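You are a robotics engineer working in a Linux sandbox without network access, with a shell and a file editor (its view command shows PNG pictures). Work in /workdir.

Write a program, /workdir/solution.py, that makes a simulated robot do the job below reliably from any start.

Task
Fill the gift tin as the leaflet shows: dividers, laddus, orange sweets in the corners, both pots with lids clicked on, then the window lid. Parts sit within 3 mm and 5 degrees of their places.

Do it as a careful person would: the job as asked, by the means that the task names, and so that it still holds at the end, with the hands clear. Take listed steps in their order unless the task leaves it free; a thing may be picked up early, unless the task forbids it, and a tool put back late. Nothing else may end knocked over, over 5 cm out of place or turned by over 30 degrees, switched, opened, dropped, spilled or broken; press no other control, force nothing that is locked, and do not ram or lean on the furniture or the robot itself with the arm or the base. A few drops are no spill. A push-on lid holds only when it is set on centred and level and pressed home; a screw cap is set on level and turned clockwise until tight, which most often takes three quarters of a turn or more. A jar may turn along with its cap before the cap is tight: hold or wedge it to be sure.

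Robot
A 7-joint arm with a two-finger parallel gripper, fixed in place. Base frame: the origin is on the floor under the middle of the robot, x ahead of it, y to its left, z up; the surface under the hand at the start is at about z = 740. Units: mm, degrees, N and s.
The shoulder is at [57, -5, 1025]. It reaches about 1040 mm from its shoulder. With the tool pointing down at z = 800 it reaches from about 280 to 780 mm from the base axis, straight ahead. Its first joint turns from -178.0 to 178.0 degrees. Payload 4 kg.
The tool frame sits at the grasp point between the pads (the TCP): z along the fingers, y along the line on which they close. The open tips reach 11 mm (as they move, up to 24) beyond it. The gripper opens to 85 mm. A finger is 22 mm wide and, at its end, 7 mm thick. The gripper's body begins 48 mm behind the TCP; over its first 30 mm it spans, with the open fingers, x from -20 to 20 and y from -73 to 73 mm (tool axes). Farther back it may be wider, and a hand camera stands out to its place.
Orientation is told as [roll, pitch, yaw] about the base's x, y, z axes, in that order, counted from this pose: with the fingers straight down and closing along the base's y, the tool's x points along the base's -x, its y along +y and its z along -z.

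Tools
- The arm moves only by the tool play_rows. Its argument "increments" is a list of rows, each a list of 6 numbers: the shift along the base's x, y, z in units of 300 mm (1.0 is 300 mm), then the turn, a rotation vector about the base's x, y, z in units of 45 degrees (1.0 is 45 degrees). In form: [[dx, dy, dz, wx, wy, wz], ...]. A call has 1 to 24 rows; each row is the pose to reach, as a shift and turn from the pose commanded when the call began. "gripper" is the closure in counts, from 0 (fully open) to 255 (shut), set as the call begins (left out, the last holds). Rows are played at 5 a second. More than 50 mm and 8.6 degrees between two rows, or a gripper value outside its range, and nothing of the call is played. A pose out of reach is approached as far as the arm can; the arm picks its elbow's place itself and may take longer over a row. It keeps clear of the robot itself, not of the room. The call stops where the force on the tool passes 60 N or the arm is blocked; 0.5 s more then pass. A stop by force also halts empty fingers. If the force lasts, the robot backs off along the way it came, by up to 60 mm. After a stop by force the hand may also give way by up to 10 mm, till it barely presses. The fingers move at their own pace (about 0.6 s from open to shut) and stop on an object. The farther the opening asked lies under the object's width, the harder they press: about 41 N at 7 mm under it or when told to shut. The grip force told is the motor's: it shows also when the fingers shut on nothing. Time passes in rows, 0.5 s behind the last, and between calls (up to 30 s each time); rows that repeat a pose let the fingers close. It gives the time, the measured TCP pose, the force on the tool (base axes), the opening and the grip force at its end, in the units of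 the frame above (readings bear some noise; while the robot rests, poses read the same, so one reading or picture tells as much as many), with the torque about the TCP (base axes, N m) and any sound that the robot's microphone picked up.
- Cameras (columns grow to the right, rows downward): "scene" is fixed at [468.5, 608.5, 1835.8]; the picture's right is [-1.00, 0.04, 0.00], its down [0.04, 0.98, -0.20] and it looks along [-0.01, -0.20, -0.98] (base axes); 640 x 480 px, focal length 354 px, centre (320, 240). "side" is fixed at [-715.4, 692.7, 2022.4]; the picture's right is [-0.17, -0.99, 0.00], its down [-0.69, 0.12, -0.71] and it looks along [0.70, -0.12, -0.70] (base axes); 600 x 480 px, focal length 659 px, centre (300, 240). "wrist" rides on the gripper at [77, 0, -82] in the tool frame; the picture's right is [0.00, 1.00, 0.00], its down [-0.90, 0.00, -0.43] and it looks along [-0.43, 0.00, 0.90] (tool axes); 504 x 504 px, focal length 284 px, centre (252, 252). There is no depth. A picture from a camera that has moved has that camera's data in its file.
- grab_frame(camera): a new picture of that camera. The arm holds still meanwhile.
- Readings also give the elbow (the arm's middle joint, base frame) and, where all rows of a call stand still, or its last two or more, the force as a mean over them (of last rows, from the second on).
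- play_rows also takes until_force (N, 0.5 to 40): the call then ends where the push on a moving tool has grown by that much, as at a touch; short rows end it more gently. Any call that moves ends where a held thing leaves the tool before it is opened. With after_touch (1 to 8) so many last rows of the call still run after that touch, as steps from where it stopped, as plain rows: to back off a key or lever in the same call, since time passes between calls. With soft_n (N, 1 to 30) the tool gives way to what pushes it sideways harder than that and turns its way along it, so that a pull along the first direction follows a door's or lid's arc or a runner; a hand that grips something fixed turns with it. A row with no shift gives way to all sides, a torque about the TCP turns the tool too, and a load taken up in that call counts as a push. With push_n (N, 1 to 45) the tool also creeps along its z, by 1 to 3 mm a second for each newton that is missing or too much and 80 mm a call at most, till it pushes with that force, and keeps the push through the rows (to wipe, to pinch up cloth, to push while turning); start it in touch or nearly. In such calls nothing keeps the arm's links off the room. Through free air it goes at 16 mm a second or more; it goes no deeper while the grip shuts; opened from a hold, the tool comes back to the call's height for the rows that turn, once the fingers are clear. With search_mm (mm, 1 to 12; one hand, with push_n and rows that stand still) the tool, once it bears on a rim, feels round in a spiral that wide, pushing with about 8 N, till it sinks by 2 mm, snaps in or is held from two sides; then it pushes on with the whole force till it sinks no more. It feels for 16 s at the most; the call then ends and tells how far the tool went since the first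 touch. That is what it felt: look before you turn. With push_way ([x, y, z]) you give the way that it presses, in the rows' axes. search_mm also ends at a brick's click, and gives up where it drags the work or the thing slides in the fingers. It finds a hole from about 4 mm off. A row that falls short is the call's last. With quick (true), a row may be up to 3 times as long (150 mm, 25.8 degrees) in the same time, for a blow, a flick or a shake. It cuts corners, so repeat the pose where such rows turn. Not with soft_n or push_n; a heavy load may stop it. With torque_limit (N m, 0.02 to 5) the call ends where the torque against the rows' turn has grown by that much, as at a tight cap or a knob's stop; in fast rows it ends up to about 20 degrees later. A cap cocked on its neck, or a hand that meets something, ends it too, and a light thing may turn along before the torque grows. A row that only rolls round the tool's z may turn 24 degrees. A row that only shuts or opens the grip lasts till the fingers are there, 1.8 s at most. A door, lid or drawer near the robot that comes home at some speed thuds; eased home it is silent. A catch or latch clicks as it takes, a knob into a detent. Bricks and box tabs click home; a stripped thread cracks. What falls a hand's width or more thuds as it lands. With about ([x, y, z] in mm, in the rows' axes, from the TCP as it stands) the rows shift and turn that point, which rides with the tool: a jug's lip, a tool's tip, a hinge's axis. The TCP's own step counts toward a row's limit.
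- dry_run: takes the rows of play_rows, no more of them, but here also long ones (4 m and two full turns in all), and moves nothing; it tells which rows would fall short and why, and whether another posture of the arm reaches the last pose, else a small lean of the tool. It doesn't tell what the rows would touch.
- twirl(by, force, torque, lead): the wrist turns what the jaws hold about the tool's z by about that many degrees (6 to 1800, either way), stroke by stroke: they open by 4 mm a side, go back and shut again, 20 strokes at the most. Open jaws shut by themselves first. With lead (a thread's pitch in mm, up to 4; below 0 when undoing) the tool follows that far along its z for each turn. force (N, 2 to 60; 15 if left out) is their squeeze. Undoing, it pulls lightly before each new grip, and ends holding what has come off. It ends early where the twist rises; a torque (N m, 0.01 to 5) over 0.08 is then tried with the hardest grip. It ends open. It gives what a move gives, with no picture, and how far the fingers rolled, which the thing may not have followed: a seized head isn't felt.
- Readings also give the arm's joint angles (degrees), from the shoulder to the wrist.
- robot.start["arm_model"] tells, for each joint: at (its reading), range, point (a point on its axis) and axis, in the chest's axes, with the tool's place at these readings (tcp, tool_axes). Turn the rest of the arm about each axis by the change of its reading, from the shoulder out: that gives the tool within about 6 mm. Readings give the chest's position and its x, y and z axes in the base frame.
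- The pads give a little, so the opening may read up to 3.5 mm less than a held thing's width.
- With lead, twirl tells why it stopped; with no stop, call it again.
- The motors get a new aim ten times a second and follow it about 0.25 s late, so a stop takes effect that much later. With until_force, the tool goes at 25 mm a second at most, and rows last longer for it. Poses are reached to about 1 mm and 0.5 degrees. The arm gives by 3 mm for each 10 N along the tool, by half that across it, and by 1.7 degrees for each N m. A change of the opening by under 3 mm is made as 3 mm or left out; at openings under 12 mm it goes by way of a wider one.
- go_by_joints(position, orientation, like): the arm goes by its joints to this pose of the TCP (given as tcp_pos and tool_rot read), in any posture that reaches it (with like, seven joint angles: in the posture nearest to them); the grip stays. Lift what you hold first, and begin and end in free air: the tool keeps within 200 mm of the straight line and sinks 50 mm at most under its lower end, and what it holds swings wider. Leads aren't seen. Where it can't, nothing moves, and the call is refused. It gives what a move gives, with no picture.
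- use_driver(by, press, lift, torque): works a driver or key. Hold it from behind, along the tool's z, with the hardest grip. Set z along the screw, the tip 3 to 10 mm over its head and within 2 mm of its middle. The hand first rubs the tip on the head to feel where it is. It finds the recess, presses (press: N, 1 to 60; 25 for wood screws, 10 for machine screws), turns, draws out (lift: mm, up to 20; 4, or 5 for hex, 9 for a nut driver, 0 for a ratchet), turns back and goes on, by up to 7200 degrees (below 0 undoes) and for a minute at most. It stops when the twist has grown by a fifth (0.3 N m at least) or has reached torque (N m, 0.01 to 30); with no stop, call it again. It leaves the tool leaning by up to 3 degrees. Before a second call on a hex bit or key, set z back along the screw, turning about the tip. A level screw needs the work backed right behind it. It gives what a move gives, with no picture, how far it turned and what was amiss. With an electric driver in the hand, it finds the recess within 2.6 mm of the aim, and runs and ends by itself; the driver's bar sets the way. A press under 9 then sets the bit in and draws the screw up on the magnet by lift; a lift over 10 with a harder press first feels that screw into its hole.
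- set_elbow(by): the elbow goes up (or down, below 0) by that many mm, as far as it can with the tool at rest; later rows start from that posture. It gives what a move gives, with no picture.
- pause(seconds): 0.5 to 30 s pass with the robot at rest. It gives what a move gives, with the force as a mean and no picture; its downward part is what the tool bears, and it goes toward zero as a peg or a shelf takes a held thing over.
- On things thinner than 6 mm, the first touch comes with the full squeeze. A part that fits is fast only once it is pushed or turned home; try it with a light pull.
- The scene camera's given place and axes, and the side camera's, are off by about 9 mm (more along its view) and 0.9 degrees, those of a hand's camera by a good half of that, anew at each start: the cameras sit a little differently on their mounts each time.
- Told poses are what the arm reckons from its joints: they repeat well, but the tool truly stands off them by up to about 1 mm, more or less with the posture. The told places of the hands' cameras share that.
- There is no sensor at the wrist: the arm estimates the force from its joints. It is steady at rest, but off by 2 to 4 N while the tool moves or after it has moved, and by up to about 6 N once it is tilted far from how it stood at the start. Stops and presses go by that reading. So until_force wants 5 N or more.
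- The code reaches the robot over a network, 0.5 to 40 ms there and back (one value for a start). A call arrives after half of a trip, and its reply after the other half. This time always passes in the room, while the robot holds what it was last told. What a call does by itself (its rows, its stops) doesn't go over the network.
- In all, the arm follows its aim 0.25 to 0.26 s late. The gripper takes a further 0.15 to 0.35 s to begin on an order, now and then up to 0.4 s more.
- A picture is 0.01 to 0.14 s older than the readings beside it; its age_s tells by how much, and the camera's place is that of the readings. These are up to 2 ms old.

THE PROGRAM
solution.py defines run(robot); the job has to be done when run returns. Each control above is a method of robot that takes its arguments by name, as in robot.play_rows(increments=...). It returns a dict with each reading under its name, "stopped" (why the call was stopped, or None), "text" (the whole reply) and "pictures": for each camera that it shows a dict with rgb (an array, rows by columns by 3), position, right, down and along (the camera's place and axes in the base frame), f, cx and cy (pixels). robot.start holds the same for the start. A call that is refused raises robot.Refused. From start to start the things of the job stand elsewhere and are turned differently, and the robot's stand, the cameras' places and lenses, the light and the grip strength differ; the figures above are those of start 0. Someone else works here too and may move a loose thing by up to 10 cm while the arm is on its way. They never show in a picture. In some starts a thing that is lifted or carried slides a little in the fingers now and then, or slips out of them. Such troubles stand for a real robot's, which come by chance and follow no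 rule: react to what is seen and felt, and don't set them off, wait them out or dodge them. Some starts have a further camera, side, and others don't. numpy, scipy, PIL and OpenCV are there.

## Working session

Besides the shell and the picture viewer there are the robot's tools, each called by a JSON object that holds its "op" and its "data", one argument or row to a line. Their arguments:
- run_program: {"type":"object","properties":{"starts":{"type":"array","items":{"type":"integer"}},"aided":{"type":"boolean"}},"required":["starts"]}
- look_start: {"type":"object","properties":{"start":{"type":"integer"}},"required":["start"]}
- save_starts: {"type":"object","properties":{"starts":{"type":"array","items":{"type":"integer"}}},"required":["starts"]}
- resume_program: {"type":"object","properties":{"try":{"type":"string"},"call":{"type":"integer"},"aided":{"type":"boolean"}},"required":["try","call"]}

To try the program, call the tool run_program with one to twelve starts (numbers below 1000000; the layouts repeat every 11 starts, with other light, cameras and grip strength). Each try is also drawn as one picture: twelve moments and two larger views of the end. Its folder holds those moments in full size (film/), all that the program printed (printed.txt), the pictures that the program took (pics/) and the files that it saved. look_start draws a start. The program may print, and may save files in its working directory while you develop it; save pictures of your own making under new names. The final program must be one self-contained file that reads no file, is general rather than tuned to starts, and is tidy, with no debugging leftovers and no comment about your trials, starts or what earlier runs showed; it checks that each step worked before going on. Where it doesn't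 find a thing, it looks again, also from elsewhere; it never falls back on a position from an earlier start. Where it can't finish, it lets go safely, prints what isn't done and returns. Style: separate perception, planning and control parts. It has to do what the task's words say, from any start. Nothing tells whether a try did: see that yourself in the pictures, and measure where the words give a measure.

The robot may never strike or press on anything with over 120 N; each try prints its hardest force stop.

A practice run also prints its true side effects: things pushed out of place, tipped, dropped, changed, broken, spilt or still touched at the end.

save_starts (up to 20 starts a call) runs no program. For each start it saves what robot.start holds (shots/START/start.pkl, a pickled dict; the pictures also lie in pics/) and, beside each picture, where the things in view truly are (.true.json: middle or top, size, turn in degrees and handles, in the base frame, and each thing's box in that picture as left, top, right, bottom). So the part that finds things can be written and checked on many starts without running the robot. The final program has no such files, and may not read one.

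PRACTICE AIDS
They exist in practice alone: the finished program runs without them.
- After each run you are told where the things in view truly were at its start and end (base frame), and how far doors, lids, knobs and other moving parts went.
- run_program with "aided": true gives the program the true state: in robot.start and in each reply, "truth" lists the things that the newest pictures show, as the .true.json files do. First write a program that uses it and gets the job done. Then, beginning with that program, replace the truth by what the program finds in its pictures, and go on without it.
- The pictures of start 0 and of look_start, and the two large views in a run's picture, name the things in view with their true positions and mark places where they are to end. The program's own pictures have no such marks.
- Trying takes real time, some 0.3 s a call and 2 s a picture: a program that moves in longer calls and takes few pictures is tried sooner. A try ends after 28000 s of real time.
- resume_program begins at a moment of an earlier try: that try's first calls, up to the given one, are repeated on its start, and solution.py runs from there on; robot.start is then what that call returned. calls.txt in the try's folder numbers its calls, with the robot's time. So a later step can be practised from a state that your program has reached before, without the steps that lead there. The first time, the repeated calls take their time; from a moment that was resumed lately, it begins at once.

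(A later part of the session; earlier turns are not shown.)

```bash
cd /workdir; cat src/21_view* src/22_outlines*
```

```text
# ----------------------------------------------------------------------------------------------
# Perception: pictures and edge fitting
# ----------------------------------------------------------------------------------------------

TABLE_COLOUR = np.array([80.0, 118.0, 114.0])

# Hue, saturation and value ranges, once the picture is balanced on the table top.
COLOURS = {
    "table": ((158, 200), (0.17, 1), (0.08, 9)),
    "green": ((100, 158), (0.36, 1), (0.06, 9)),
    "red": ((-25, 12), (0.5, 1), (0.1, 9)),
    "gold": ((33, 58), (0.56, 1), (0.15, 9)),
    "orange": ((13, 33), (0.6, 1), (0.3, 9)),
    "brown": ((5, 36), (0.2, 0.68), (0.1, 0.5)),
    "cream": ((34, 62), (0.13, 0.45), (0.45, 9)),
    "powder": ((33, 48), (0.4, 0.62), (0.4, 9)),
    "white": ((-60, 300), (0, 0.14), (0.45, 9)),
}


def colour_gains(rgb):
    """Channel gains that give the table top its usual colour; None if it isn't in the picture."""
    hue, sat, val = cv2.split(cv2.cvtColor(np.float32(rgb) / 255, cv2.COLOR_RGB2HSV))
    table = (hue > 140) & (hue < 200) & (sat > 0.17) & (val > 0.22)
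    return TABLE_COLOUR / np.median(rgb[table], axis=0) if table.mean() > 0.02 else None


class View:
    """A colour-balanced picture and its camera. A wrist view also knows the tool and its gap."""

    def __init__(self, picture, camera, gains, tool=None, gap=None):
        self.rgb = np.float32(picture["rgb"] * gains)
        self.focal = picture["f"]
        self.centre = np.array([picture["cx"], picture["cy"]]) - 0.5
        self.size = np.array(self.rgb.shape[1::-1])
        self.camera, self.tool, self.gap = camera, tool, gap

    def pixels(self, in_camera):
        return in_camera[..., :2] / np.maximum(in_camera[..., 2:], 5.0) * self.focal + self.centre

    def project(self, points):
        return self.pixels(apply(inverse(self.camera), points))

    def on_plane(self, pixels, height):
        """Where the rays through these pixels meet a level plane."""
        flat = (np.asarray(pixels, float) - self.centre) / self.focal
        rays = np.c_[flat, np.ones(len(flat))] @ self.camera[:3, :3].T
        run = (height - self.camera[2, 3]) / np.minimum(rays[:, 2], -0.02)
        return self.camera[:3, 3] + rays * run[:, None]

    @staticmethod
    def sample(image, pixels):
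        """Interpolated values at a two-dimensional array of pixels."""
        return cv2.remap(image, np.float32(pixels), None, cv2.INTER_LINEAR)

    @cached_property
    def hsv(self):
        smooth = cv2.GaussianBlur(self.rgb, (0, 0), 0.7)
        hue, sat, val = cv2.split(cv2.cvtColor(smooth / 255, cv2.COLOR_RGB2HSV))
        return np.where(hue > 300, hue - 360, hue), sat, val

    def mask(self, colour):
        """1 where the picture has that colour."""
        within = [(c >= low) & (c <= high) for c, (low, high) in zip(self.hsv, COLOURS[colour])]
        return np.float32(np.all(within, axis=0))

    def cover(self, solids):
        """1 where any of these convex solids, given by their corners, lies in the picture."""
        covered = np.zeros(self.rgb.shape[:2], np.uint8)
        for corners in solids:
            pixels = np.clip(self.project(corners), -5000, 5000)
            cv2.fillConvexPoly(covered, cv2.convexHull(np.int32(np.round(pixels))), 1)
        return covered

    @cached_property
    def clear(self):
        """1 where things may show: past the gripper, or for a fixed camera on the table top."""
        if self.tool is not None:
            covered = self.cover([apply(self.tool, corners) for corners in gripper_solids(self.gap)])
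            return np.float32(1 - cv2.dilate(covered, np.ones((5, 5), np.uint8)))
        table = cv2.morphologyEx(np.uint8(self.mask("table")), cv2.MORPH_OPEN, np.ones((5, 5), np.uint8))
        patches = cv2.findContours(table, cv2.RETR_EXTERNAL, cv2.CHAIN_APPROX_SIMPLE)[0]
        top = np.zeros(table.shape, np.float32)
        if patches:
            cv2.fillConvexPoly(top, cv2.convexHull(max(patches, key=cv2.contourArea)), 1)
        return top

    def lay(self, pose, edges):
        """Pixels and outward normals of the edges of a thing with this pose in the camera."""
        at = self.pixels(apply(pose, edges[:, :3]))
        along = unit(self.pixels(apply(pose, edges[:, :3] + 0.1 * edges[:, 3:6])) - at)
        outward = self.pixels(apply(pose, edges[:, :3] + 0.1 * edges[:, 6:9])) - at
        normals = np.c_[along[:, 1], -along[:, 0]]
        return at, normals * np.where((normals * outward).sum(1) < 0, -1, 1)[:, None]

    def shows(self, pixels, clear, margin=3):
        inside = np.all((pixels > margin) & (pixels < self.size - 1 - margin), axis=-1)
        column, row = np.moveaxis(np.clip(np.round(pixels), 0, self.size - 1).astype(int), -1, 0)
        return inside if clear is None else inside & (clear[row, column] > 0.5)

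    def trace(self, at, normals, contrast, reach):
        """Finds each edge along its normal; gives the pixels and the heights of the steps."""
        steps = np.arange(-reach - 1.5, reach + 1.6, 0.5)
        across = at[:, None] + normals[:, None] * steps[None, :, None]
        along = np.c_[-normals[:, 1], normals[:, 0]][:, None]
        colour = np.mean([self.sample(self.rgb, across + along * s) for s in (-1, 0, 1)], axis=0)
        drop = (colour[:, :-4] + colour[:, 1:-3] - colour[:, 3:-1] - colour[:, 4:]) / 2
        slope = np.einsum("nkc,nc->nk", drop, contrast)
        steps = steps[3:-3]
        before, here, after = slope[:, :-2], slope[:, 1:-1], slope[:, 2:]
        peaks = np.where((here >= before) & (here >= after), here, 0)
        best = np.argmax(peaks * np.exp(-0.5 * (steps / reach) ** 2), axis=1)
        a, b, c, height = (v[np.arange(len(at)), best] for v in (before, here, after, peaks))
        fine = 0.25 * (a - c) / np.minimum(a - 2 * b + c, -1e-6)
        return at + normals * (steps[best] + np.clip(fine, -0.5, 0.5))[:, None], height


@dataclass
class Sighting:
    """A model seen in one view: parameters give its pose in the camera, the eye its edges."""

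    view: View
    outline: object
    in_camera: object
    clear: object = None

    def edges(self, x):
        """The pose, the edges that the picture can show, their pixels and their normals."""
        pose = self.in_camera(x)
        edges = self.outline(inverse(pose)[:3, 3])
        at, normals = self.view.lay(pose, edges)
        seen = self.view.shows(at, self.clear) & (apply(pose, edges[:, :3])[:, 2] > 20)
        return pose, edges[seen], at[seen], normals[seen]


@dataclass
class Fit:
    """Fitted parameters, and how many of the model's visible edge points bear them out."""

    x: np.ndarray
    hits: int
    visible: int

    @property
    def share(self):
        return self.hits / max(self.visible, 1)


def fit_edges(sightings, x, spread, reaches=(6, 3, 2), least_step=7.0):
    """Moves the models onto the pictures' edges; spread is how far each parameter may stray."""
    x = origin = np.array(x, float)
    hits = visible = 0
    for reach in reaches:
        matches, visible = [], 0
        for sighting in sightings:
            _, edges, at, normals = sighting.edges(x)
            if len(edges):
                found, step = sighting.view.trace(at, normals, edges[:, 9:], reach)
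                good = step > least_step
                matches.append((sighting, edges[good, :3], found[good], normals[good]))
                visible += len(edges)

        def misses(x):
            gaps = [((s.view.pixels(apply(s.in_camera(x), points)) - found) * normals).sum(1)
                    for s, points, found, normals in matches]
            return np.concatenate(gaps + [np.zeros(0)])

        def cost(x):
            scale = 0.2 * reach
            gaps = misses(x)
            tamed = np.sign(gaps) * scale * np.sqrt(np.log1p((gaps / scale) ** 2))
            return np.r_[tamed, 0.5 * (x - origin) / spread]

        x = least_squares(cost, x, max_nfev=20, ftol=1e-5).x
        hits = int((np.abs(misses(x)) < 1.0).sum())
    return Fit(x, hits, visible)


def search_edges(sighting, x, spans, width=2.0, full_step=30.0):
    """The point of a parameter grid around x at which the model's edges meet most contrast."""
    pose, edges, _, normals = sighting.edges(x)
    if not len(edges):
        return np.array(x, float)
    view = sighting.view
    grid = np.array(x, float) + np.array(list(itertools.product(*spans)), float)
    poses = np.array([sighting.in_camera(point) for point in grid])
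    at = view.pixels(np.einsum("gij,nj->gni", poses[:, :3, :3], edges[:, :3]) + poses[:, None, :3, 3])
    smooth = cv2.GaussianBlur(view.rgb, (0, 0), width / 2)
    drop = view.sample(smooth, at - normals * width) - view.sample(smooth, at + normals * width)
    step = np.clip(np.einsum("gnc,nc->gn", drop, edges[:, 9:]), -full_step / 2, full_step)
    return grid[np.argmax((step * view.shows(at, sighting.clear, width + 1)).sum(1))]


def span(reach, step):
    return np.arange(-reach, reach + step / 2, step)


# ----------------------------------------------------------------------------------------------
# Perception: outlines. An outline gives, for an eye in the thing's own frame, rows of
# point (3), tangent (3), outward direction (3) and the colour contrast across the edge (3).
# ----------------------------------------------------------------------------------------------

X_AXIS, Y_AXIS = np.eye(3)[:2]
DARKER, BRIGHTER = (-0.3, -0.6, -0.6), (0.6, 0.6, 0.3)
WARMER, REDDER, YELLOWER = (0.9, -0.3, -0.5), (0.8, -0.8, 0.0), (0.2, 0.7, -0.9)
CREAMIER, GREENER, PALER = (0.8, 0.3, -1.0), (-1.0, 1.3, -0.5), (0.1, 0.2, 0.7)


def edge_rows(points, tangents, outward, contrast):
    return np.hstack(np.broadcast_arrays(points, tangents, outward, contrast)).astype(float)


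def line(start, end, outward, contrast, count):
    points = np.linspace(start, end, count)
    return edge_rows(points, unit(points[-1] - points[0]), outward, contrast)


def circle(radius, height, count=48):
    angles = np.arange(count) * 2 * np.pi / count
    return np.c_[radius * np.cos(angles), radius * np.sin(angles), np.broadcast_to(height, count)]


def ring(radius, height, contrast):
    outward = circle(1, 0)
    return edge_rows(circle(radius, height), np.cross(UP, outward), outward, contrast)


def lathe(profile):
    """Points on a round body with this list of (radius, height)."""
    return np.vstack([circle(radius, height) for radius, height in profile])


def silhouette(points, contrast, eye):
    """The edges of a convex body as the eye sees it."""
    sight = unit(points.mean(0) - eye)
    first = unit(np.cross(sight, Y_AXIS if abs(sight[1]) < 0.9 else X_AXIS))
    outward = circle(1, 0)[:, :2] @ np.array([first, np.cross(sight, first)])
    rays = (points - eye) / ((points - eye) @ sight)[:, None]
    farthest = points[np.argmax(outward @ rays.T, axis=1)]
    return edge_rows(farthest, np.cross(sight, outward), outward, contrast)


def rectangle(half, height, contrast, count=20, inward=False):
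    """The four sides of a level rectangle."""
    sides = []
    for axis, sign in itertools.product((0, 1), (1, -1)):
        normal, along = np.eye(3)[axis] * sign, np.eye(3)[1 - axis] * (half[1 - axis] - 6)
        middle = normal * half[axis] + UP * height
        sides.append(line(middle - along, middle + along, -normal if inward else normal, contrast, count))
    return np.vstack(sides)


def facing(edges, eye):
    """How far the eye lies on the outward side of each edge."""
    return ((eye - edges[:, :3]) * edges[:, 6:9]).sum(1)


def block(half, height, contrast, eye):
    """The silhouette of a box that stands on the table."""
    edges = rectangle(half, height, contrast)
    edges[facing(edges, eye) > 0, 2] = 0
    return edges


def gripper_outline(eye):
    """The pads and the palm of the open gripper, as the hand camera sees them."""
    edges = []
    for s in (1, -1):
        edges += [
            line((-11.59, s * 42.93, -23), (-11.59, s * 42.93, 5), -X_AXIS, DARKER, 14),
            line((-6, s * 42.93, 11.58), (7, s * 42.93, 11.58), UP, DARKER, 8),
            line((11, s * 45.43, 7.5), (11, s * 48.43, 7.5), UP, DARKER, 5),
            line((11, s * 48.98, 4), (11, s * 48.98, 8.5), s * Y_AXIS, DARKER, 3),
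            line((-11, s * 44.13, -26.38), (-11, s * 45.93, -26.38), -UP, DARKER, 3),
            line((10.02, s * 9.5, -48.55), (10.02, s * 14.5, -48.55), UP, DARKER, 6),
            line((10.02, s * 1.5, -50.26), (10.02, s * 7, -48.77), UP, DARKER, 6),
            line((10.02, s * 15.42, -49.55), (10.02, s * 15.42, -51.05), s * Y_AXIS, DARKER, 3),
        ]
    return np.vstack(edges)


TIN_INNER_RIM = rectangle(TIN_INSIDE, RIM_HEIGHT, BRIGHTER, 24, inward=True)
TIN_OUTER_RIM = rectangle(TIN_OUTSIDE, RIM_HEIGHT, YELLOWER, 24)
FRAME_TOP = rectangle(FRAME_HALF, FRAME_HEIGHT, WARMER, 24)


def rim_outline(eye):
    return np.vstack([TIN_INNER_RIM[facing(TIN_INNER_RIM, eye) > 15],
                      TIN_OUTER_RIM[facing(TIN_OUTER_RIM, eye) < 1]])


def tin_outline(eye):
    """The tin's rim and the wooden frame in which it stands with a little play."""
    beyond = -facing(FRAME_TOP, eye)
    return np.vstack([rim_outline(eye), FRAME_TOP[(beyond > 5) & (beyond < 0.9 * (eye[2] - FRAME_HEIGHT))]])


def rack_outline(eye):
    return block(RACK_HALF, RACK_HEIGHT, WARMER, eye)


def window_lid_outline(eye):
    ribbon = [line((s * RIBBON_HALF, t * 22, LID_HEIGHT + 1), (s * RIBBON_HALF, t * 58, LID_HEIGHT + 1),
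                   s * X_AXIS, YELLOWER, 6) for s in (1, -1) for t in (1, -1)]
    return np.vstack([block(LID_HALF, LID_HEIGHT, REDDER, eye),
                      rectangle(WINDOW_HALF, LID_HEIGHT, REDDER, inward=True)] + ribbon)


def divider_outline(half, contrast, eye):
    """The top face of a divider."""
    side, top = DIVIDER_THICKNESS / 2, DIVIDER_HEIGHT
    edges = []
    for s in (1, -1):
        edges += [line((2 - half, s * side, top), (half - 2, s * side, top), s * Y_AXIS, contrast, 40),
                  line((s * half, -0.5, top), (s * half, 0.5, top), s * X_AXIS, contrast, 4)]
    return np.vstack(edges)


def pot_outline(eye):
    """The rim of an open pot, and the powder where the rim doesn't hide its edge."""
    inner = ring(16.45, 32, CREAMIER)
    inner[facing(inner, eye) < 0, 2] = 29.5
    return np.vstack([inner, ring(18.25, 32, BRIGHTER)])


LADDU_BODY = lathe([(18.3 * np.cos(a), 18.4 + 18.3 * np.sin(a)) for a in np.radians(range(-40, 61, 10))])
ORANGE_BODY = lathe([(17.95, 12.6), (17.95, 28.1), (13, 33)])
POT_LID_BODY = lathe([(20.8, 0), (20.8, 8.56)])


@dataclass(frozen=True)
class Kind:
    """A kind of thing: how it looks, its half sizes, and the height at which it shows its colour."""

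    name: str
    colour: str
    outline: object
    half: tuple
    height: float
    shows_at: float
    is_round: bool = False


TIN = Kind("tin", "gold", tin_outline, FRAME_HALF, RIM_HEIGHT, 20)
RACK = Kind("rack", "brown", rack_outline, RACK_HALF, RACK_HEIGHT, RACK_HEIGHT)
LEAFLET = Kind("leaflet", "white", None, (LEAFLET_HALF, 0), LEAFLET_HEIGHT, 0)
WINDOW_LID = Kind("window lid", "red", window_lid_outline, LID_HALF, KNOB_TOP, LID_HEIGHT)
LONG_DIVIDER = Kind("long divider", "cream", partial(divider_outline, 101.5, PALER), (101.5, 1.5), 20, 20)
SHORT_DIVIDER = Kind("short divider", "green", partial(divider_outline, 76.0, GREENER), (76.0, 1.5), 20, 20)
POT = Kind("pot", "powder", pot_outline, (20, 20), 32, 30, True)
POT_LID = Kind("pot lid", "green", partial(silhouette, POT_LID_BODY, GREENER), (20.8, 20.8), 8.6, 6, True)
LADDU = Kind("laddu", "cream", partial(silhouette, LADDU_BODY, CREAMIER), (19, 19), 38, 20, True)
ORANGE = Kind("orange sweet", "orange", partial(silhouette, ORANGE_BODY, REDDER), (19, 19), 37, 24, True)
ROUND_KINDS, DIVIDERS = (POT, POT_LID, LADDU, ORANGE), (LONG_DIVIDER, SHORT_DIVIDER)
```

```bash
cd /workdir; cat src/23_finders* src/24_measuring*
```

```text
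# ----------------------------------------------------------------------------------------------
# Perception: rough finding. A picture's colours are laid flat on a level plane and compared with
# a pattern: a list of (colour, weight, region), with regions given in the thing's own frame.
# ----------------------------------------------------------------------------------------------

def box(half_x, half_y, middle_y=0.0):
    return lambda x, y: (np.abs(x) <= half_x) & (np.abs(y - middle_y) <= half_y)


def disc(radius):
    return lambda x, y: np.hypot(x, y) <= radius


def between(inner, outer):
    return lambda x, y: outer(x, y) & ~inner(x, y)


def round_pattern(colour, inner, outer):
    return [(colour, 1, disc(inner)), (colour, -1, between(disc(outer), disc(outer + 6)))]


PATTERNS = {
    TIN: [("gold", 1, box(102, 77)), ("gold", -1, between(box(110, 85), box(135, 110))),
          ("table", -1, box(122, 97))],
    RACK: [("brown", 1.2, box(*RACK_HALF)), ("brown", -1.2, between(box(54, 70), box(72, 84))),
           ("table", -0.5, box(*RACK_HALF))],
    LEAFLET: [("white", 0.7, box(LEAFLET_HALF, 10, 10)), ("table", 0.3, box(LEAFLET_HALF, 12, -15)),
              ("white", -0.7, box(LEAFLET_HALF, 12, -15)), ("red", 0.8, box(160, 20, 45)),
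              ("white", -0.3, between(box(LEAFLET_HALF + 5, 10, 10), box(LEAFLET_HALF + 45, 10, 10)))],
    WINDOW_LID: [("red", 1, between(box(*WINDOW_HALF), box(*LID_HALF))), ("red", -0.5, box(80, 55)),
                 ("red", -0.5, between(box(114, 88), box(130, 104))), ("gold", 0.3, box(6, 80))],
    POT: round_pattern("powder", 15, 18),
    POT_LID: round_pattern("green", 19, 24),
    LADDU: round_pattern("cream", 17, 21),
    ORANGE: round_pattern("orange", 17, 22),
}


def spot(kind, view, middle, reach, foot, least=0.45):
    """Rough poses, the best first, of things of this kind within reach of a place."""
    step = 1.5 if kind.is_round else 3.0 if reach < 400 else 4.0
    ticks, own = span(reach, step), span(step * round((np.hypot(*kind.half) + 50) / step), step)
    x, y = np.meshgrid(middle[0] + ticks, middle[1] + ticks)
    pixels = view.project(np.dstack([x, y, np.full_like(x, foot + kind.shows_at)]))
    flat = {colour: view.sample(view.mask(colour) * view.clear, pixels) for colour, _, _ in PATTERNS[kind]}
    yaws = [0] if kind.is_round else np.arange(0, 360 if kind is LEAFLET else 180, 4)
    best, best_yaw = np.full(x.shape, -np.inf), np.zeros(x.shape)
    for yaw in yaws:
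        u, v = np.moveaxis(np.dstack(np.meshgrid(own, own)) @ turn("z", yaw)[:2, :2], -1, 0)
        kernels = dict.fromkeys(flat, 0)
        for colour, weight, region in PATTERNS[kind]:
            kernels[colour] = kernels[colour] + weight * region(u, v) / region(u, v).sum()
        score = sum(cv2.filter2D(flat[c], -1, kernels[c], borderType=cv2.BORDER_CONSTANT) for c in flat)
        best, best_yaw = np.maximum(best, score), np.where(score > best, yaw, best_yaw)
    poses = []
    while best.max() > least and len(poses) < 20:
        peak = np.unravel_index(np.argmax(best), best.shape)
        poses.append(level(x[peak], y[peak], foot, best_yaw[peak]))
        best[np.hypot(x - x[peak], y - y[peak]) < 1.6 * kind.half[0]] = -np.inf
    return poses
# ----------------------------------------------------------------------------------------------
# Perception: measuring. A spread tells how far a pose may be off, along and about its own axes.
# ----------------------------------------------------------------------------------------------

FIXED = 0.01


def sightings_of(outline, views, rough):
    return [Sighting(view, outline, lambda x, near=inverse(view.camera) @ rough: near @ nudge(x), view.clear)
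            for view in views]


def refine(outline, views, rough, spread, reaches=(6, 3, 2), search=None):
    """The pose near a rough one that the pictures show, and the fit that backs it."""
    sightings = sightings_of(outline, views, rough)
    x = np.zeros(6) if search is None else search_edges(sightings[-1], np.zeros(6), search)
    fit = fit_edges(sightings, x, np.array(spread, float), reaches)
    return rough @ nudge(fit.x), fit


def gripper_sighting(view):
    return Sighting(view, gripper_outline, lambda x: inverse(CAMERA_MOUNT @ nudge(x[:6])))


def mount_from_gripper(view):
    """How the hand camera sits off its mount, from a picture of the open gripper."""
    sighting = gripper_sighting(view)
    x = search_edges(sighting, np.zeros(6), [span(16, 2), span(16, 2), span(18, 3), [0], [0], [0]])
    return fit_edges([sighting], x, np.array([20, 20, 20, 0.5, 0.5, 0.5]))


def mount_and_tin(views, mount_error, tin):
    """The camera's error and the tin's pose, fitted together to pictures from several sides."""
    def tin_at(x):
        return tin @ level(*x[6:])

    def tin_in_camera(view, x):
        return inverse(view.tool @ CAMERA_MOUNT @ nudge(x[:6])) @ tin_at(x)

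    sightings = [gripper_sighting(view) for view in views]
    sightings += [Sighting(view, tin_outline, partial(tin_in_camera, view), view.clear) for view in views]
    fit = fit_edges(sightings, np.r_[mount_error, np.zeros(4)], np.array([3, 3, 3, 1, 1, 1, 5, 5, 5, 3]), (5, 3, 2))
    return fit.x[:6], tin_at(fit.x), fit


def colour_share(view, colour, points):
    """The share of these points, of those in plain sight, that has this colour."""
    pixels = view.project(points)
    pixels = pixels[view.shows(pixels, view.clear)]
    return float(view.sample(view.mask(colour), pixels[None]).mean()) if len(pixels) else 0.0


SWATCHES = {
    LONG_DIVIDER: np.linspace((-90, 0, DIVIDER_HEIGHT), (90, 0, DIVIDER_HEIGHT), 40),
    SHORT_DIVIDER: np.linspace((-70, 0, DIVIDER_HEIGHT), (70, 0, DIVIDER_HEIGHT), 40),
    POT: circle(9, 30), POT_LID: circle(14, 8.6), LADDU: circle(15, 29), ORANGE: circle(15, 30),
    WINDOW_LID: rectangle((99, 73), LID_HEIGHT, 0 * UP)[:, :3],
}


def confirm(kind, view, rough, rise=FIXED, reaches=(7, 3, 2)):
    """The pose of an upright part that shows near a rough pose, or None; its height may be off by rise."""
    spread = (5 + rise, 5 + rise, rise, FIXED, FIXED, FIXED if kind.is_round else 2)
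    pose, fit = refine(kind.outline, [view], rough, spread, reaches)
    coloured = colour_share(view, kind.colour, apply(pose, SWATCHES[kind]))
    return pose if fit.hits >= 18 and fit.share > 0.5 and fit.share + coloured > 0.8 else None


def along_sight(view, kind, pose, foot):
    """The pose, moved along the line of sight till its foot is at that height."""
    middle = view.project(raised(pose, kind.shows_at)[None, :3, 3])
    return level(*view.on_plane(middle, foot + kind.shows_at)[0, :2], foot, yaw_of(pose))


def find_round(kind, view, middle, reach, table, tin):
    """Poses of the round parts of a kind that stand within reach of a place."""
    poses = []
    for rough in spot(kind, view, middle, reach, table + TRAY_FLOOR):
        pose = confirm(kind, view, rough, 15, (9, 5, 3, 2))
        if pose is None:
            continue
        if lies_in(tin, pose):
            foot = tin[2, 3] + TIN_FLOOR
        elif colour_share(view, "table", apply(pose, circle(36, 0))) > 0.3:
            foot = table
        else:
            foot = table + TRAY_FLOOR
        if abs(pose[2, 3] - foot) < 6:
            pose = confirm(kind, view, along_sight(view, kind, pose, foot), reaches=(3, 2))
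        if pose is not None and table - 3 < pose[2, 3] < table + 50:
            poses.append(pose)
    return poses


def find_box(kind, view, middle, reach, table):
    """The pose of the tin, the rack or the window lid within reach of a place, or None."""
    for rough in spot(kind, view, middle, reach, table, 0.35)[:2]:
        pose, fit = refine(kind.outline, [view], rough, (9, 9, FIXED, FIXED, FIXED, 3), (8, 4, 2),
                           [span(6, 1.5), span(6, 1.5), [0], [0], [0], span(3, 1)])
        if fit.hits > 40 and fit.share > 0.6:
            return pose
    return None


def find_dividers(view, rack):
    """The kinds and poses of the dividers that stand in the rack."""
    found = []
    for slot in (rack @ level(0, y, RACK_FLOOR) for y in RACK_SLOTS):
        shares = [colour_share(view, kind.colour, apply(slot, SWATCHES[kind])) for kind in DIVIDERS]
        if max(shares) > 0.25:
            found.append((DIVIDERS[int(np.argmax(shares))], slot))
    return found


def row_direction(poses):
    """The direction of the long rows of things that stand in a grid."""
    places = np.array([pose[0, 3] + 1j * pose[1, 3] for pose in poses])
    steps = (places[:, None] - places).ravel()
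    steps = steps[(np.abs(steps) > 45) & (np.abs(steps) < 80)]
    angle = np.angle(np.sum(steps ** 4)) / 4
    laid = places * np.exp(-1j * angle)
    return np.degrees(angle) + (0 if laid.real.std() > laid.imag.std() else 90)


class Eyes:
    """The cameras, with their colour balance and the hand camera's true place."""

    def __init__(self, robot, arm):
        self.robot, self.arm = robot, arm
        self.mount_error = np.zeros(6)
        self.gains = {}
        self.fixed_cameras = [name for name in ("scene", "side") if name in robot.start["pictures"]]

    def _grab(self, name):
        picture = self.robot.grab_frame(camera=name)["pictures"][name]
        gains = colour_gains(picture["rgb"])
        self.gains[name] = self.gains.get(name, np.ones(3)) if gains is None else gains
        return picture

    def fixed(self, name="scene"):
        picture = self._grab(name)
        axes = np.c_[picture["right"], picture["down"], picture["along"]]
        return View(picture, frame(picture["position"], axes), self.gains[name])

    def wrist(self):
        self.arm.rest()
        picture = self._grab("wrist")
        return View(picture, self.arm.pose @ self.mount, self.gains["wrist"], self.arm.pose, self.arm.gap)

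    @property
    def mount(self):
        return CAMERA_MOUNT @ nudge(self.mount_error)
```

```bash
cd /workdir; cat src/30_planning* src/31_grips* src/40_control*
```

```text
# ----------------------------------------------------------------------------------------------
# Planning: obstacles, reach and routes. The hand's heading is the side on which its camera rides;
# a lean points the fingers that way.
# ----------------------------------------------------------------------------------------------

WRIST_BEHIND_TCP, WRIST_REACH, HEADING_RANGE = 309.4, 712.0, 135.0
CARRY_HEIGHT = 62.0


def hand_rotation(heading, lean=0.0):
    return turn("z", heading) @ turn("y", -lean) @ np.diag([1.0, -1.0, -1.0])


def heading_of(tool):
    return wrap(yaw_of(tool) + 180)


def lean_of(tool):
    return np.degrees(np.arctan2(tool[2, 0], -tool[2, 2]))


def finger_points(gap):
    """Points on both fingers, in the tool frame."""
    points = []
    for back, thickness in ((0, 7.3), (6, 9), (14, 13), (24, 17), (36, 21)):
        across = gap / 2 + np.linspace(0, thickness, 4)
        points.append(box_corners(span(11, 2.75), np.r_[across, -across], [tip_reach(gap) - back]))
    return np.vstack(points)


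def hand_points(gap):
    """Points on the fingers, the palm, the hand camera and the wrist, in the tool frame."""
    return np.vstack([finger_points(gap),
                      box_corners((-20, 0, 20), np.linspace(-1, 1, 7) * (50 + gap / 3.7), (-48, -78)),
                      box_corners((55, 80, 105), (-26, 0, 26), (-68, -115)),
                      box_corners((-46, 20, 90), (-46, 0, 46), (-130, -190, -260))])


@dataclass
class Obstacle:
    """Something that stands on the table: a box, a cylinder, or a board that rises along its y."""

    pose: np.ndarray
    half: tuple
    height: float
    is_round: bool = False
    slope: float = None

    def top(self, points, margin):
        """Its height under each point that comes within the margin."""
        x, y, _ = apply(inverse(self.pose), points).T
        if self.is_round:
            within = np.hypot(x, y) < self.half[0] + margin
        else:
            within = np.hypot(np.maximum(np.abs(x) - self.half[0], 0),
                              np.maximum(np.abs(y) - self.half[1], 0)) < margin
        height = self.height
        if self.slope:
            height = np.minimum(height, (y + self.half[1] + margin) * self.slope)
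        return np.where(within, self.pose[2, 3] + height, -np.inf)


def obstacles_of(kind, pose):
    if kind is TIN:
        return tin_obstacles(pose)
    if kind is LEAFLET:
        return [Obstacle(pose @ level(0, 110, 0), (LEAFLET_HALF, 110), LEAFLET_HEIGHT,
                         slope=LEAFLET_HEIGHT / LEAFLET_DEPTH)]
    if kind is WINDOW_LID:
        return [Obstacle(pose, LID_HALF, LID_HEIGHT + 1), Obstacle(pose, BOW_HALF, BOW_TOP)]
    if kind is POT:
        return [Obstacle(pose, kind.half, 23, True), Obstacle(pose, (18.3, 18.3), kind.height, True)]
    if kind in (LADDU, ORANGE):
        return [Obstacle(pose, kind.half, 28, True), Obstacle(pose, (15, 15), kind.height, True)]
    return [Obstacle(pose, kind.half, kind.height, kind.is_round)]


def tin_obstacles(tin):
    """The frame and the four walls of the tin."""
    (a, b), (c, d) = TIN_INSIDE, TIN_OUTSIDE
    obstacles = []
    for s in (1, -1):
        obstacles += [Obstacle(tin @ level(s * (a + c) / 2, 0, 0), ((c - a) / 2, d), RIM_HEIGHT),
                      Obstacle(tin @ level(0, s * (b + d) / 2, 0), (c, (d - b) / 2), RIM_HEIGHT),
                      Obstacle(tin @ level(s * (FRAME_HALF[0] - 10), 0, 0), (10, FRAME_HALF[1]), FRAME_HEIGHT),
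                      Obstacle(tin @ level(0, s * (FRAME_HALF[1] - 10), 0), (FRAME_HALF[0], 10), FRAME_HEIGHT)]
    return obstacles


def intrusion(points, obstacles, margin):
    """How far these points have to rise to be clear of the obstacles."""
    return max([0.0] + [np.max(obstacle.top(points, margin) - points[:, 2]) for obstacle in obstacles])


class Reach:
    """Where the arm can hold its tool, and the ways between such poses."""

    def __init__(self, start):
        points = np.array(start["arm_model"]["point"])
        self.shoulder = np.array(start["chest position"]) + np.r_[points[0, :2], points[1, 2]]

    def polar(self, point):
        x, y = point[:2] - self.shoulder[:2]
        return np.hypot(x, y), np.degrees(np.arctan2(y, x))

    def point(self, radius, bearing, height):
        return np.r_[self.shoulder[:2], height] + turn("z", bearing)[:, 0] * radius

    def twist(self, tool):
        """The hand's heading, counted from straight away from the shoulder."""
        return wrap(heading_of(tool) - self.polar(tool[:3, 3])[1])

    def stretch(self, tool):
        return np.linalg.norm(tool[:3, 3] - WRIST_BEHIND_TCP * tool[:3, 2] - self.shoulder)

    def allows(self, *tools):
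        return all(260 < self.stretch(t) < WRIST_REACH and abs(self.twist(t)) < HEADING_RANGE for t in tools)

    def route(self, start, goal, last_joint, is_clear):
        """Poses on an arc round the shoulder, drawn in where reach or an obstacle asks for it."""
        first, last = (np.r_[self.polar(t[:3, 3]), t[2, 3], self.twist(t), lean_of(t)] for t in (start, goal))
        first[3] = last_joint + wrap(first[3] - last_joint)
        change = last - first
        length = np.linalg.norm(goal[:3, 3] - start[:3, 3])
        count = int(max(length / 36, np.hypot(change[1] + change[3], change[4]) / 6.3)) + 1
        poses = []
        for share in np.arange(1, count) / count:
            radius, bearing, height, twist, lean = first + change * (0.8 * share + 0.1 - 0.1 * np.cos(np.pi * share))
            for inward in np.arange(0, 200, 5):
                pose = frame(self.point(radius - inward, bearing, height), hand_rotation(bearing + twist, lean))
                if self.stretch(pose) < WRIST_REACH + 5 and is_clear(pose):
                    break
            poses.append(pose)
        return poses + [goal]
# ----------------------------------------------------------------------------------------------
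# Planning: places in the tin, grips and view points
# ----------------------------------------------------------------------------------------------

HOVER, POT_LID_SEAT, WINDOW_LID_SEAT = 60.0, 26.6, 13.0


def cells(columns, rows):
    return [level(column * CELL_PITCH, row * CELL_PITCH, TIN_FLOOR) for column in columns for row in rows]


# The steps in the order of the leaflet, each with its places in the tin's frame.
PLACES = {
    LONG_DIVIDER: cells([0], (0.5, -0.5)),
    SHORT_DIVIDER: [place @ level(0, 0, 0, 90) for place in cells((0, 1, -1), [0])],
    POT: cells((0.5, -0.5), [0]),
    POT_LID: [raised(place, POT_LID_SEAT) for place in cells((0.5, -0.5), [0])],
    LADDU: cells((0.5, -0.5), (1, -1)) + cells((1.5, -1.5), [0]),
    ORANGE: cells((1.5, -1.5), (1, -1)),
    WINDOW_LID: [level(0, 0, WINDOW_LID_SEAT)],
}


@dataclass(frozen=True)
class Handling:
    """How a kind of part is held."""

    width: float        # between the pads
    approach: float     # opening on the way down
    squeeze: float      # opening asked while it is held
    release: float      # opening for letting go
    tips: float         # height of the finger tips over its foot
    higher: float       # how much higher they may take it
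    over: float = 30.0  # how far over its place it halts for a look
    drop: float = 0.0   # how far over its place it may be let go
    ahead: float = 0.0  # how far ahead of its middle it is taken


HANDLING = {
    LONG_DIVIDER: Handling(3, 16, 0, 12, 9, 4, ahead=16),
    SHORT_DIVIDER: Handling(3, 16, 0, 12, 9, 4, ahead=-5),
    POT: Handling(39.7, 54, 33, 45, 19, 9, drop=5),
    POT_LID: Handling(41.2, 56, 33, 48, 1.5, 2, over=16),
    LADDU: Handling(36.5, 52, 28, 41, 19.5, 1.5, drop=9),
    ORANGE: Handling(36.5, 52, 28, 41, 19.5, 1.5, drop=9),
    WINDOW_LID: Handling(23, 50, 0, 42, LID_HEIGHT + 3, 6, over=44),
}


def grip_pose(kind, thing, heading, lean):
    """The tool's pose for holding a thing that stands upright."""
    handling, rotation = HANDLING[kind], hand_rotation(heading, lean)
    tipped = np.sin(np.radians(lean))
    tips = thing[:3, 3] + turn("z", heading) @ (handling.ahead + 12 * tipped, 0, handling.tips + 11 * tipped)
    return frame(tips - rotation[:, 2] * tip_reach(handling.width), rotation)


def rise_to_clear(tool, gaps, obstacles, margin=1.2):
    """How far the hand has to rise so that its fingers can move between two openings."""
    points = apply(tool, np.vstack([hand_points(max(gaps)), finger_points(min(gaps))]))
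    return intrusion(points - UP * margin, obstacles, margin)


def grip_turns(kind):
    """The hand's possible headings, counted from the thing's x, each with a cost."""
    if kind is WINDOW_LID:
        return [(side + skew, abs(skew)) for side in range(0, 360, 90) for skew in range(-24, 25, 4)]
    return [(side, 0) for side in range(0, 360, 15 if kind.is_round else 180)]


def is_near(thing, place):
    """Whether a thing stands so near its place that it only has to be shifted."""
    return np.linalg.norm(thing[:3, 3] - place[:3, 3]) < 9 and abs(wrap(yaw_of(thing) - yaw_of(place))) < 5


@dataclass
class Transfer:
    """The tool's pose for taking a part, and by how much the part ends turned in its place."""

    cost: float
    grip: np.ndarray
    spin: float


def plan_transfer(reach, kind, thing, place, around_thing, around_place):
    """The best way to take a thing and set it in its place; None if there is none."""
    handling, best = HANDLING[kind], None
    spins = [0] if is_near(thing, place) else range(0, 360, 15 if kind.is_round else 180)
    for lean, (side, side_cost) in itertools.product(range(0, 64, 3), grip_turns(kind)):
        cost = 0.4 * lean + side_cost
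        grip = grip_pose(kind, thing, yaw_of(thing) + side, lean)
        if (best and cost > best.cost) or not reach.allows(grip, raised(grip, HOVER)):
            continue
        rise = rise_to_clear(grip, (handling.approach, handling.width), around_thing)
        if rise > handling.higher:
            continue
        grip = raised(grip, rise)
        cost += 2 * rise + abs(reach.twist(grip)) / 90
        for spin in spins:
            tool = place @ level(0, 0, 0, spin) @ inverse(thing) @ grip
            total = cost + abs(reach.twist(tool) - 15) / 90 + (4 if spin and kind.is_round else 0)
            if (best and total > best.cost) or not reach.allows(tool, raised(tool, HOVER)):
                continue
            drop = rise_to_clear(tool, (handling.release, handling.width), around_place)
            if drop <= handling.drop and not (best and total + drop > best.cost):
                best = Transfer(total + drop, grip, spin)
    return best


def view_pose(reach, mount, target, distance, heading, is_clear, least_lean=10):
    """A tool pose from which the hand camera sees the target, clear of the fingers."""
    sight = mount[:3, :3] @ unit([0, -0.18, 1])
    for shorter, lean in itertools.product((1, 0.8, 0.6), range(least_lean, 66, 3)):
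        rotation = hand_rotation(heading, lean)
        tool = frame(target - rotation @ (mount[:3, 3] + sight * distance / shorter), rotation)
        if reach.allows(tool) and is_clear(tool):
            return tool
    return None
# ----------------------------------------------------------------------------------------------
# Control
# ----------------------------------------------------------------------------------------------

ROW_UNITS, ROWS_PER_CALL, ROW_TURN = np.repeat([300.0, 45.0], 3), 24, 8.0
DOWN, GIVE_PER_NEWTON = [0.0, 0.0, -1.0], 0.3


class Mishap(Exception):
    """A step went wrong; it may be tried again."""


class Arm:
    """The robot's moves and its latest readings."""

    def __init__(self, robot):
        self.robot = robot
        self.asked_gap = OPEN_GAP
        self.clicks = 0
        self._note(robot.start)
        self.aim = self.pose

    def _note(self, reply):
        rotation = Rotation.from_euler("xyz", reply["tool_rot"], degrees=True).as_matrix()
        self.pose = frame(reply["tcp_pos"], rotation @ TOOL_DOWN)
        self.joints, self.gap = reply["joint angles"], reply["finger_gap"]
        self.force, self.stopped = np.array(reply["contact_force"]), reply["stopped"]
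        self.clicks += bool(re.search(r"heard:.*(snap|click)", reply["text"]))

    def _play(self, poses, **options):
        """Plays rows. They count from the commanded pose, of which aim is the running estimate."""
        rows = [(offset(self.aim, pose) / ROW_UNITS).tolist() for pose in poses]
        closure = int(np.clip(round(255 * (1 - self.asked_gap / OPEN_GAP)), 0, 255))
        try:
            self._note(self.robot.play_rows(increments=rows, gripper=closure, **options))
        except self.robot.Refused as refusal:
            raise Mishap(f"a move was refused ({refusal})") from refusal
        miss = offset(poses[-1], self.pose)
        self.aim = moved(poses[-1], np.where(np.abs(miss) < 1.3, 0.3 * miss, miss))

    def _follow(self, waypoints, step, **options):
        poses = []
        for start, goal in zip([self.aim] + waypoints, waypoints):
            way = offset(start, goal)
            count = int(max(np.linalg.norm(way[:3]) / step, np.linalg.norm(way[3:]) / min(ROW_TURN, step))) + 1
            poses += [moved(start, way * (i + 1) / count) for i in range(count)]
        while poses:
            first = offset(self.aim, poses[0])
            if np.linalg.norm(first[3:]) > 30 or np.linalg.norm(first[:3]) > 120:
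                raise Mishap("the arm fell behind its way")
            if np.linalg.norm(first[:3]) > 49 or np.linalg.norm(first[3:]) > 8.5:
                poses.insert(0, moved(self.aim, first / 2))
                continue
            self._play(poses[:ROWS_PER_CALL], **options)
            poses = [] if self.stopped else poses[ROWS_PER_CALL:]

    def move(self, waypoints, step=45.0, gap=None):
        """Goes through the waypoints in free air, in rows of at most step mm."""
        self.asked_gap = self.asked_gap if gap is None else gap
        for way in (waypoints, waypoints[-1:]):
            self._follow(way, step)
            if self.stopped:
                raise Mishap(self.stopped)
            if np.abs(offset(self.pose, waypoints[-1])).max() < 2:
                return

    def rest(self, seconds=0.5):
        self._note(self.robot.pause(seconds=seconds))

    def grip(self, gap):
        """Sets the opening and waits for the fingers."""
        self.asked_gap = gap
        self._play([self.aim] * 3)

    def feel(self, goal, force=6.0, step=1.5):
        """Creeps toward the goal till it touches something; tells how far above the goal it ends."""
        self._follow([goal], step, until_force=force)
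        return self.pose[2, 3] - goal[2, 3]

    def wiggle(self, goal, radius):
        """Sinks to the goal in two small circles, so that a part that bears on an edge slips past it."""
        above = self.aim[2, 3] - goal[2, 3]
        poses = [moved(goal, np.r_[turn("z", 45 * row)[:2, 0] * radius, above * max(1 - row / 8, 0),
                                   0, 0, 0.3 * radius * np.sin(row * np.pi / 8)]) for row in range(1, 17)]
        self._play(poses + [goal])
        if self.stopped:
            raise Mishap(self.stopped)
        self.aim = goal

    def press(self, force):
        self._play([self.aim] * 8, push_n=force, push_way=DOWN)

    def back_off(self, height):
        """Takes a push off and rises by that height."""
        goal = raised(self.pose, height)
        for _ in range(5):
            self._follow([raised(goal, GIVE_PER_NEWTON * max(self.force[2] - 3, 0))], 5)
            if self.pose[2, 3] > goal[2, 3] - 1:
                return
```

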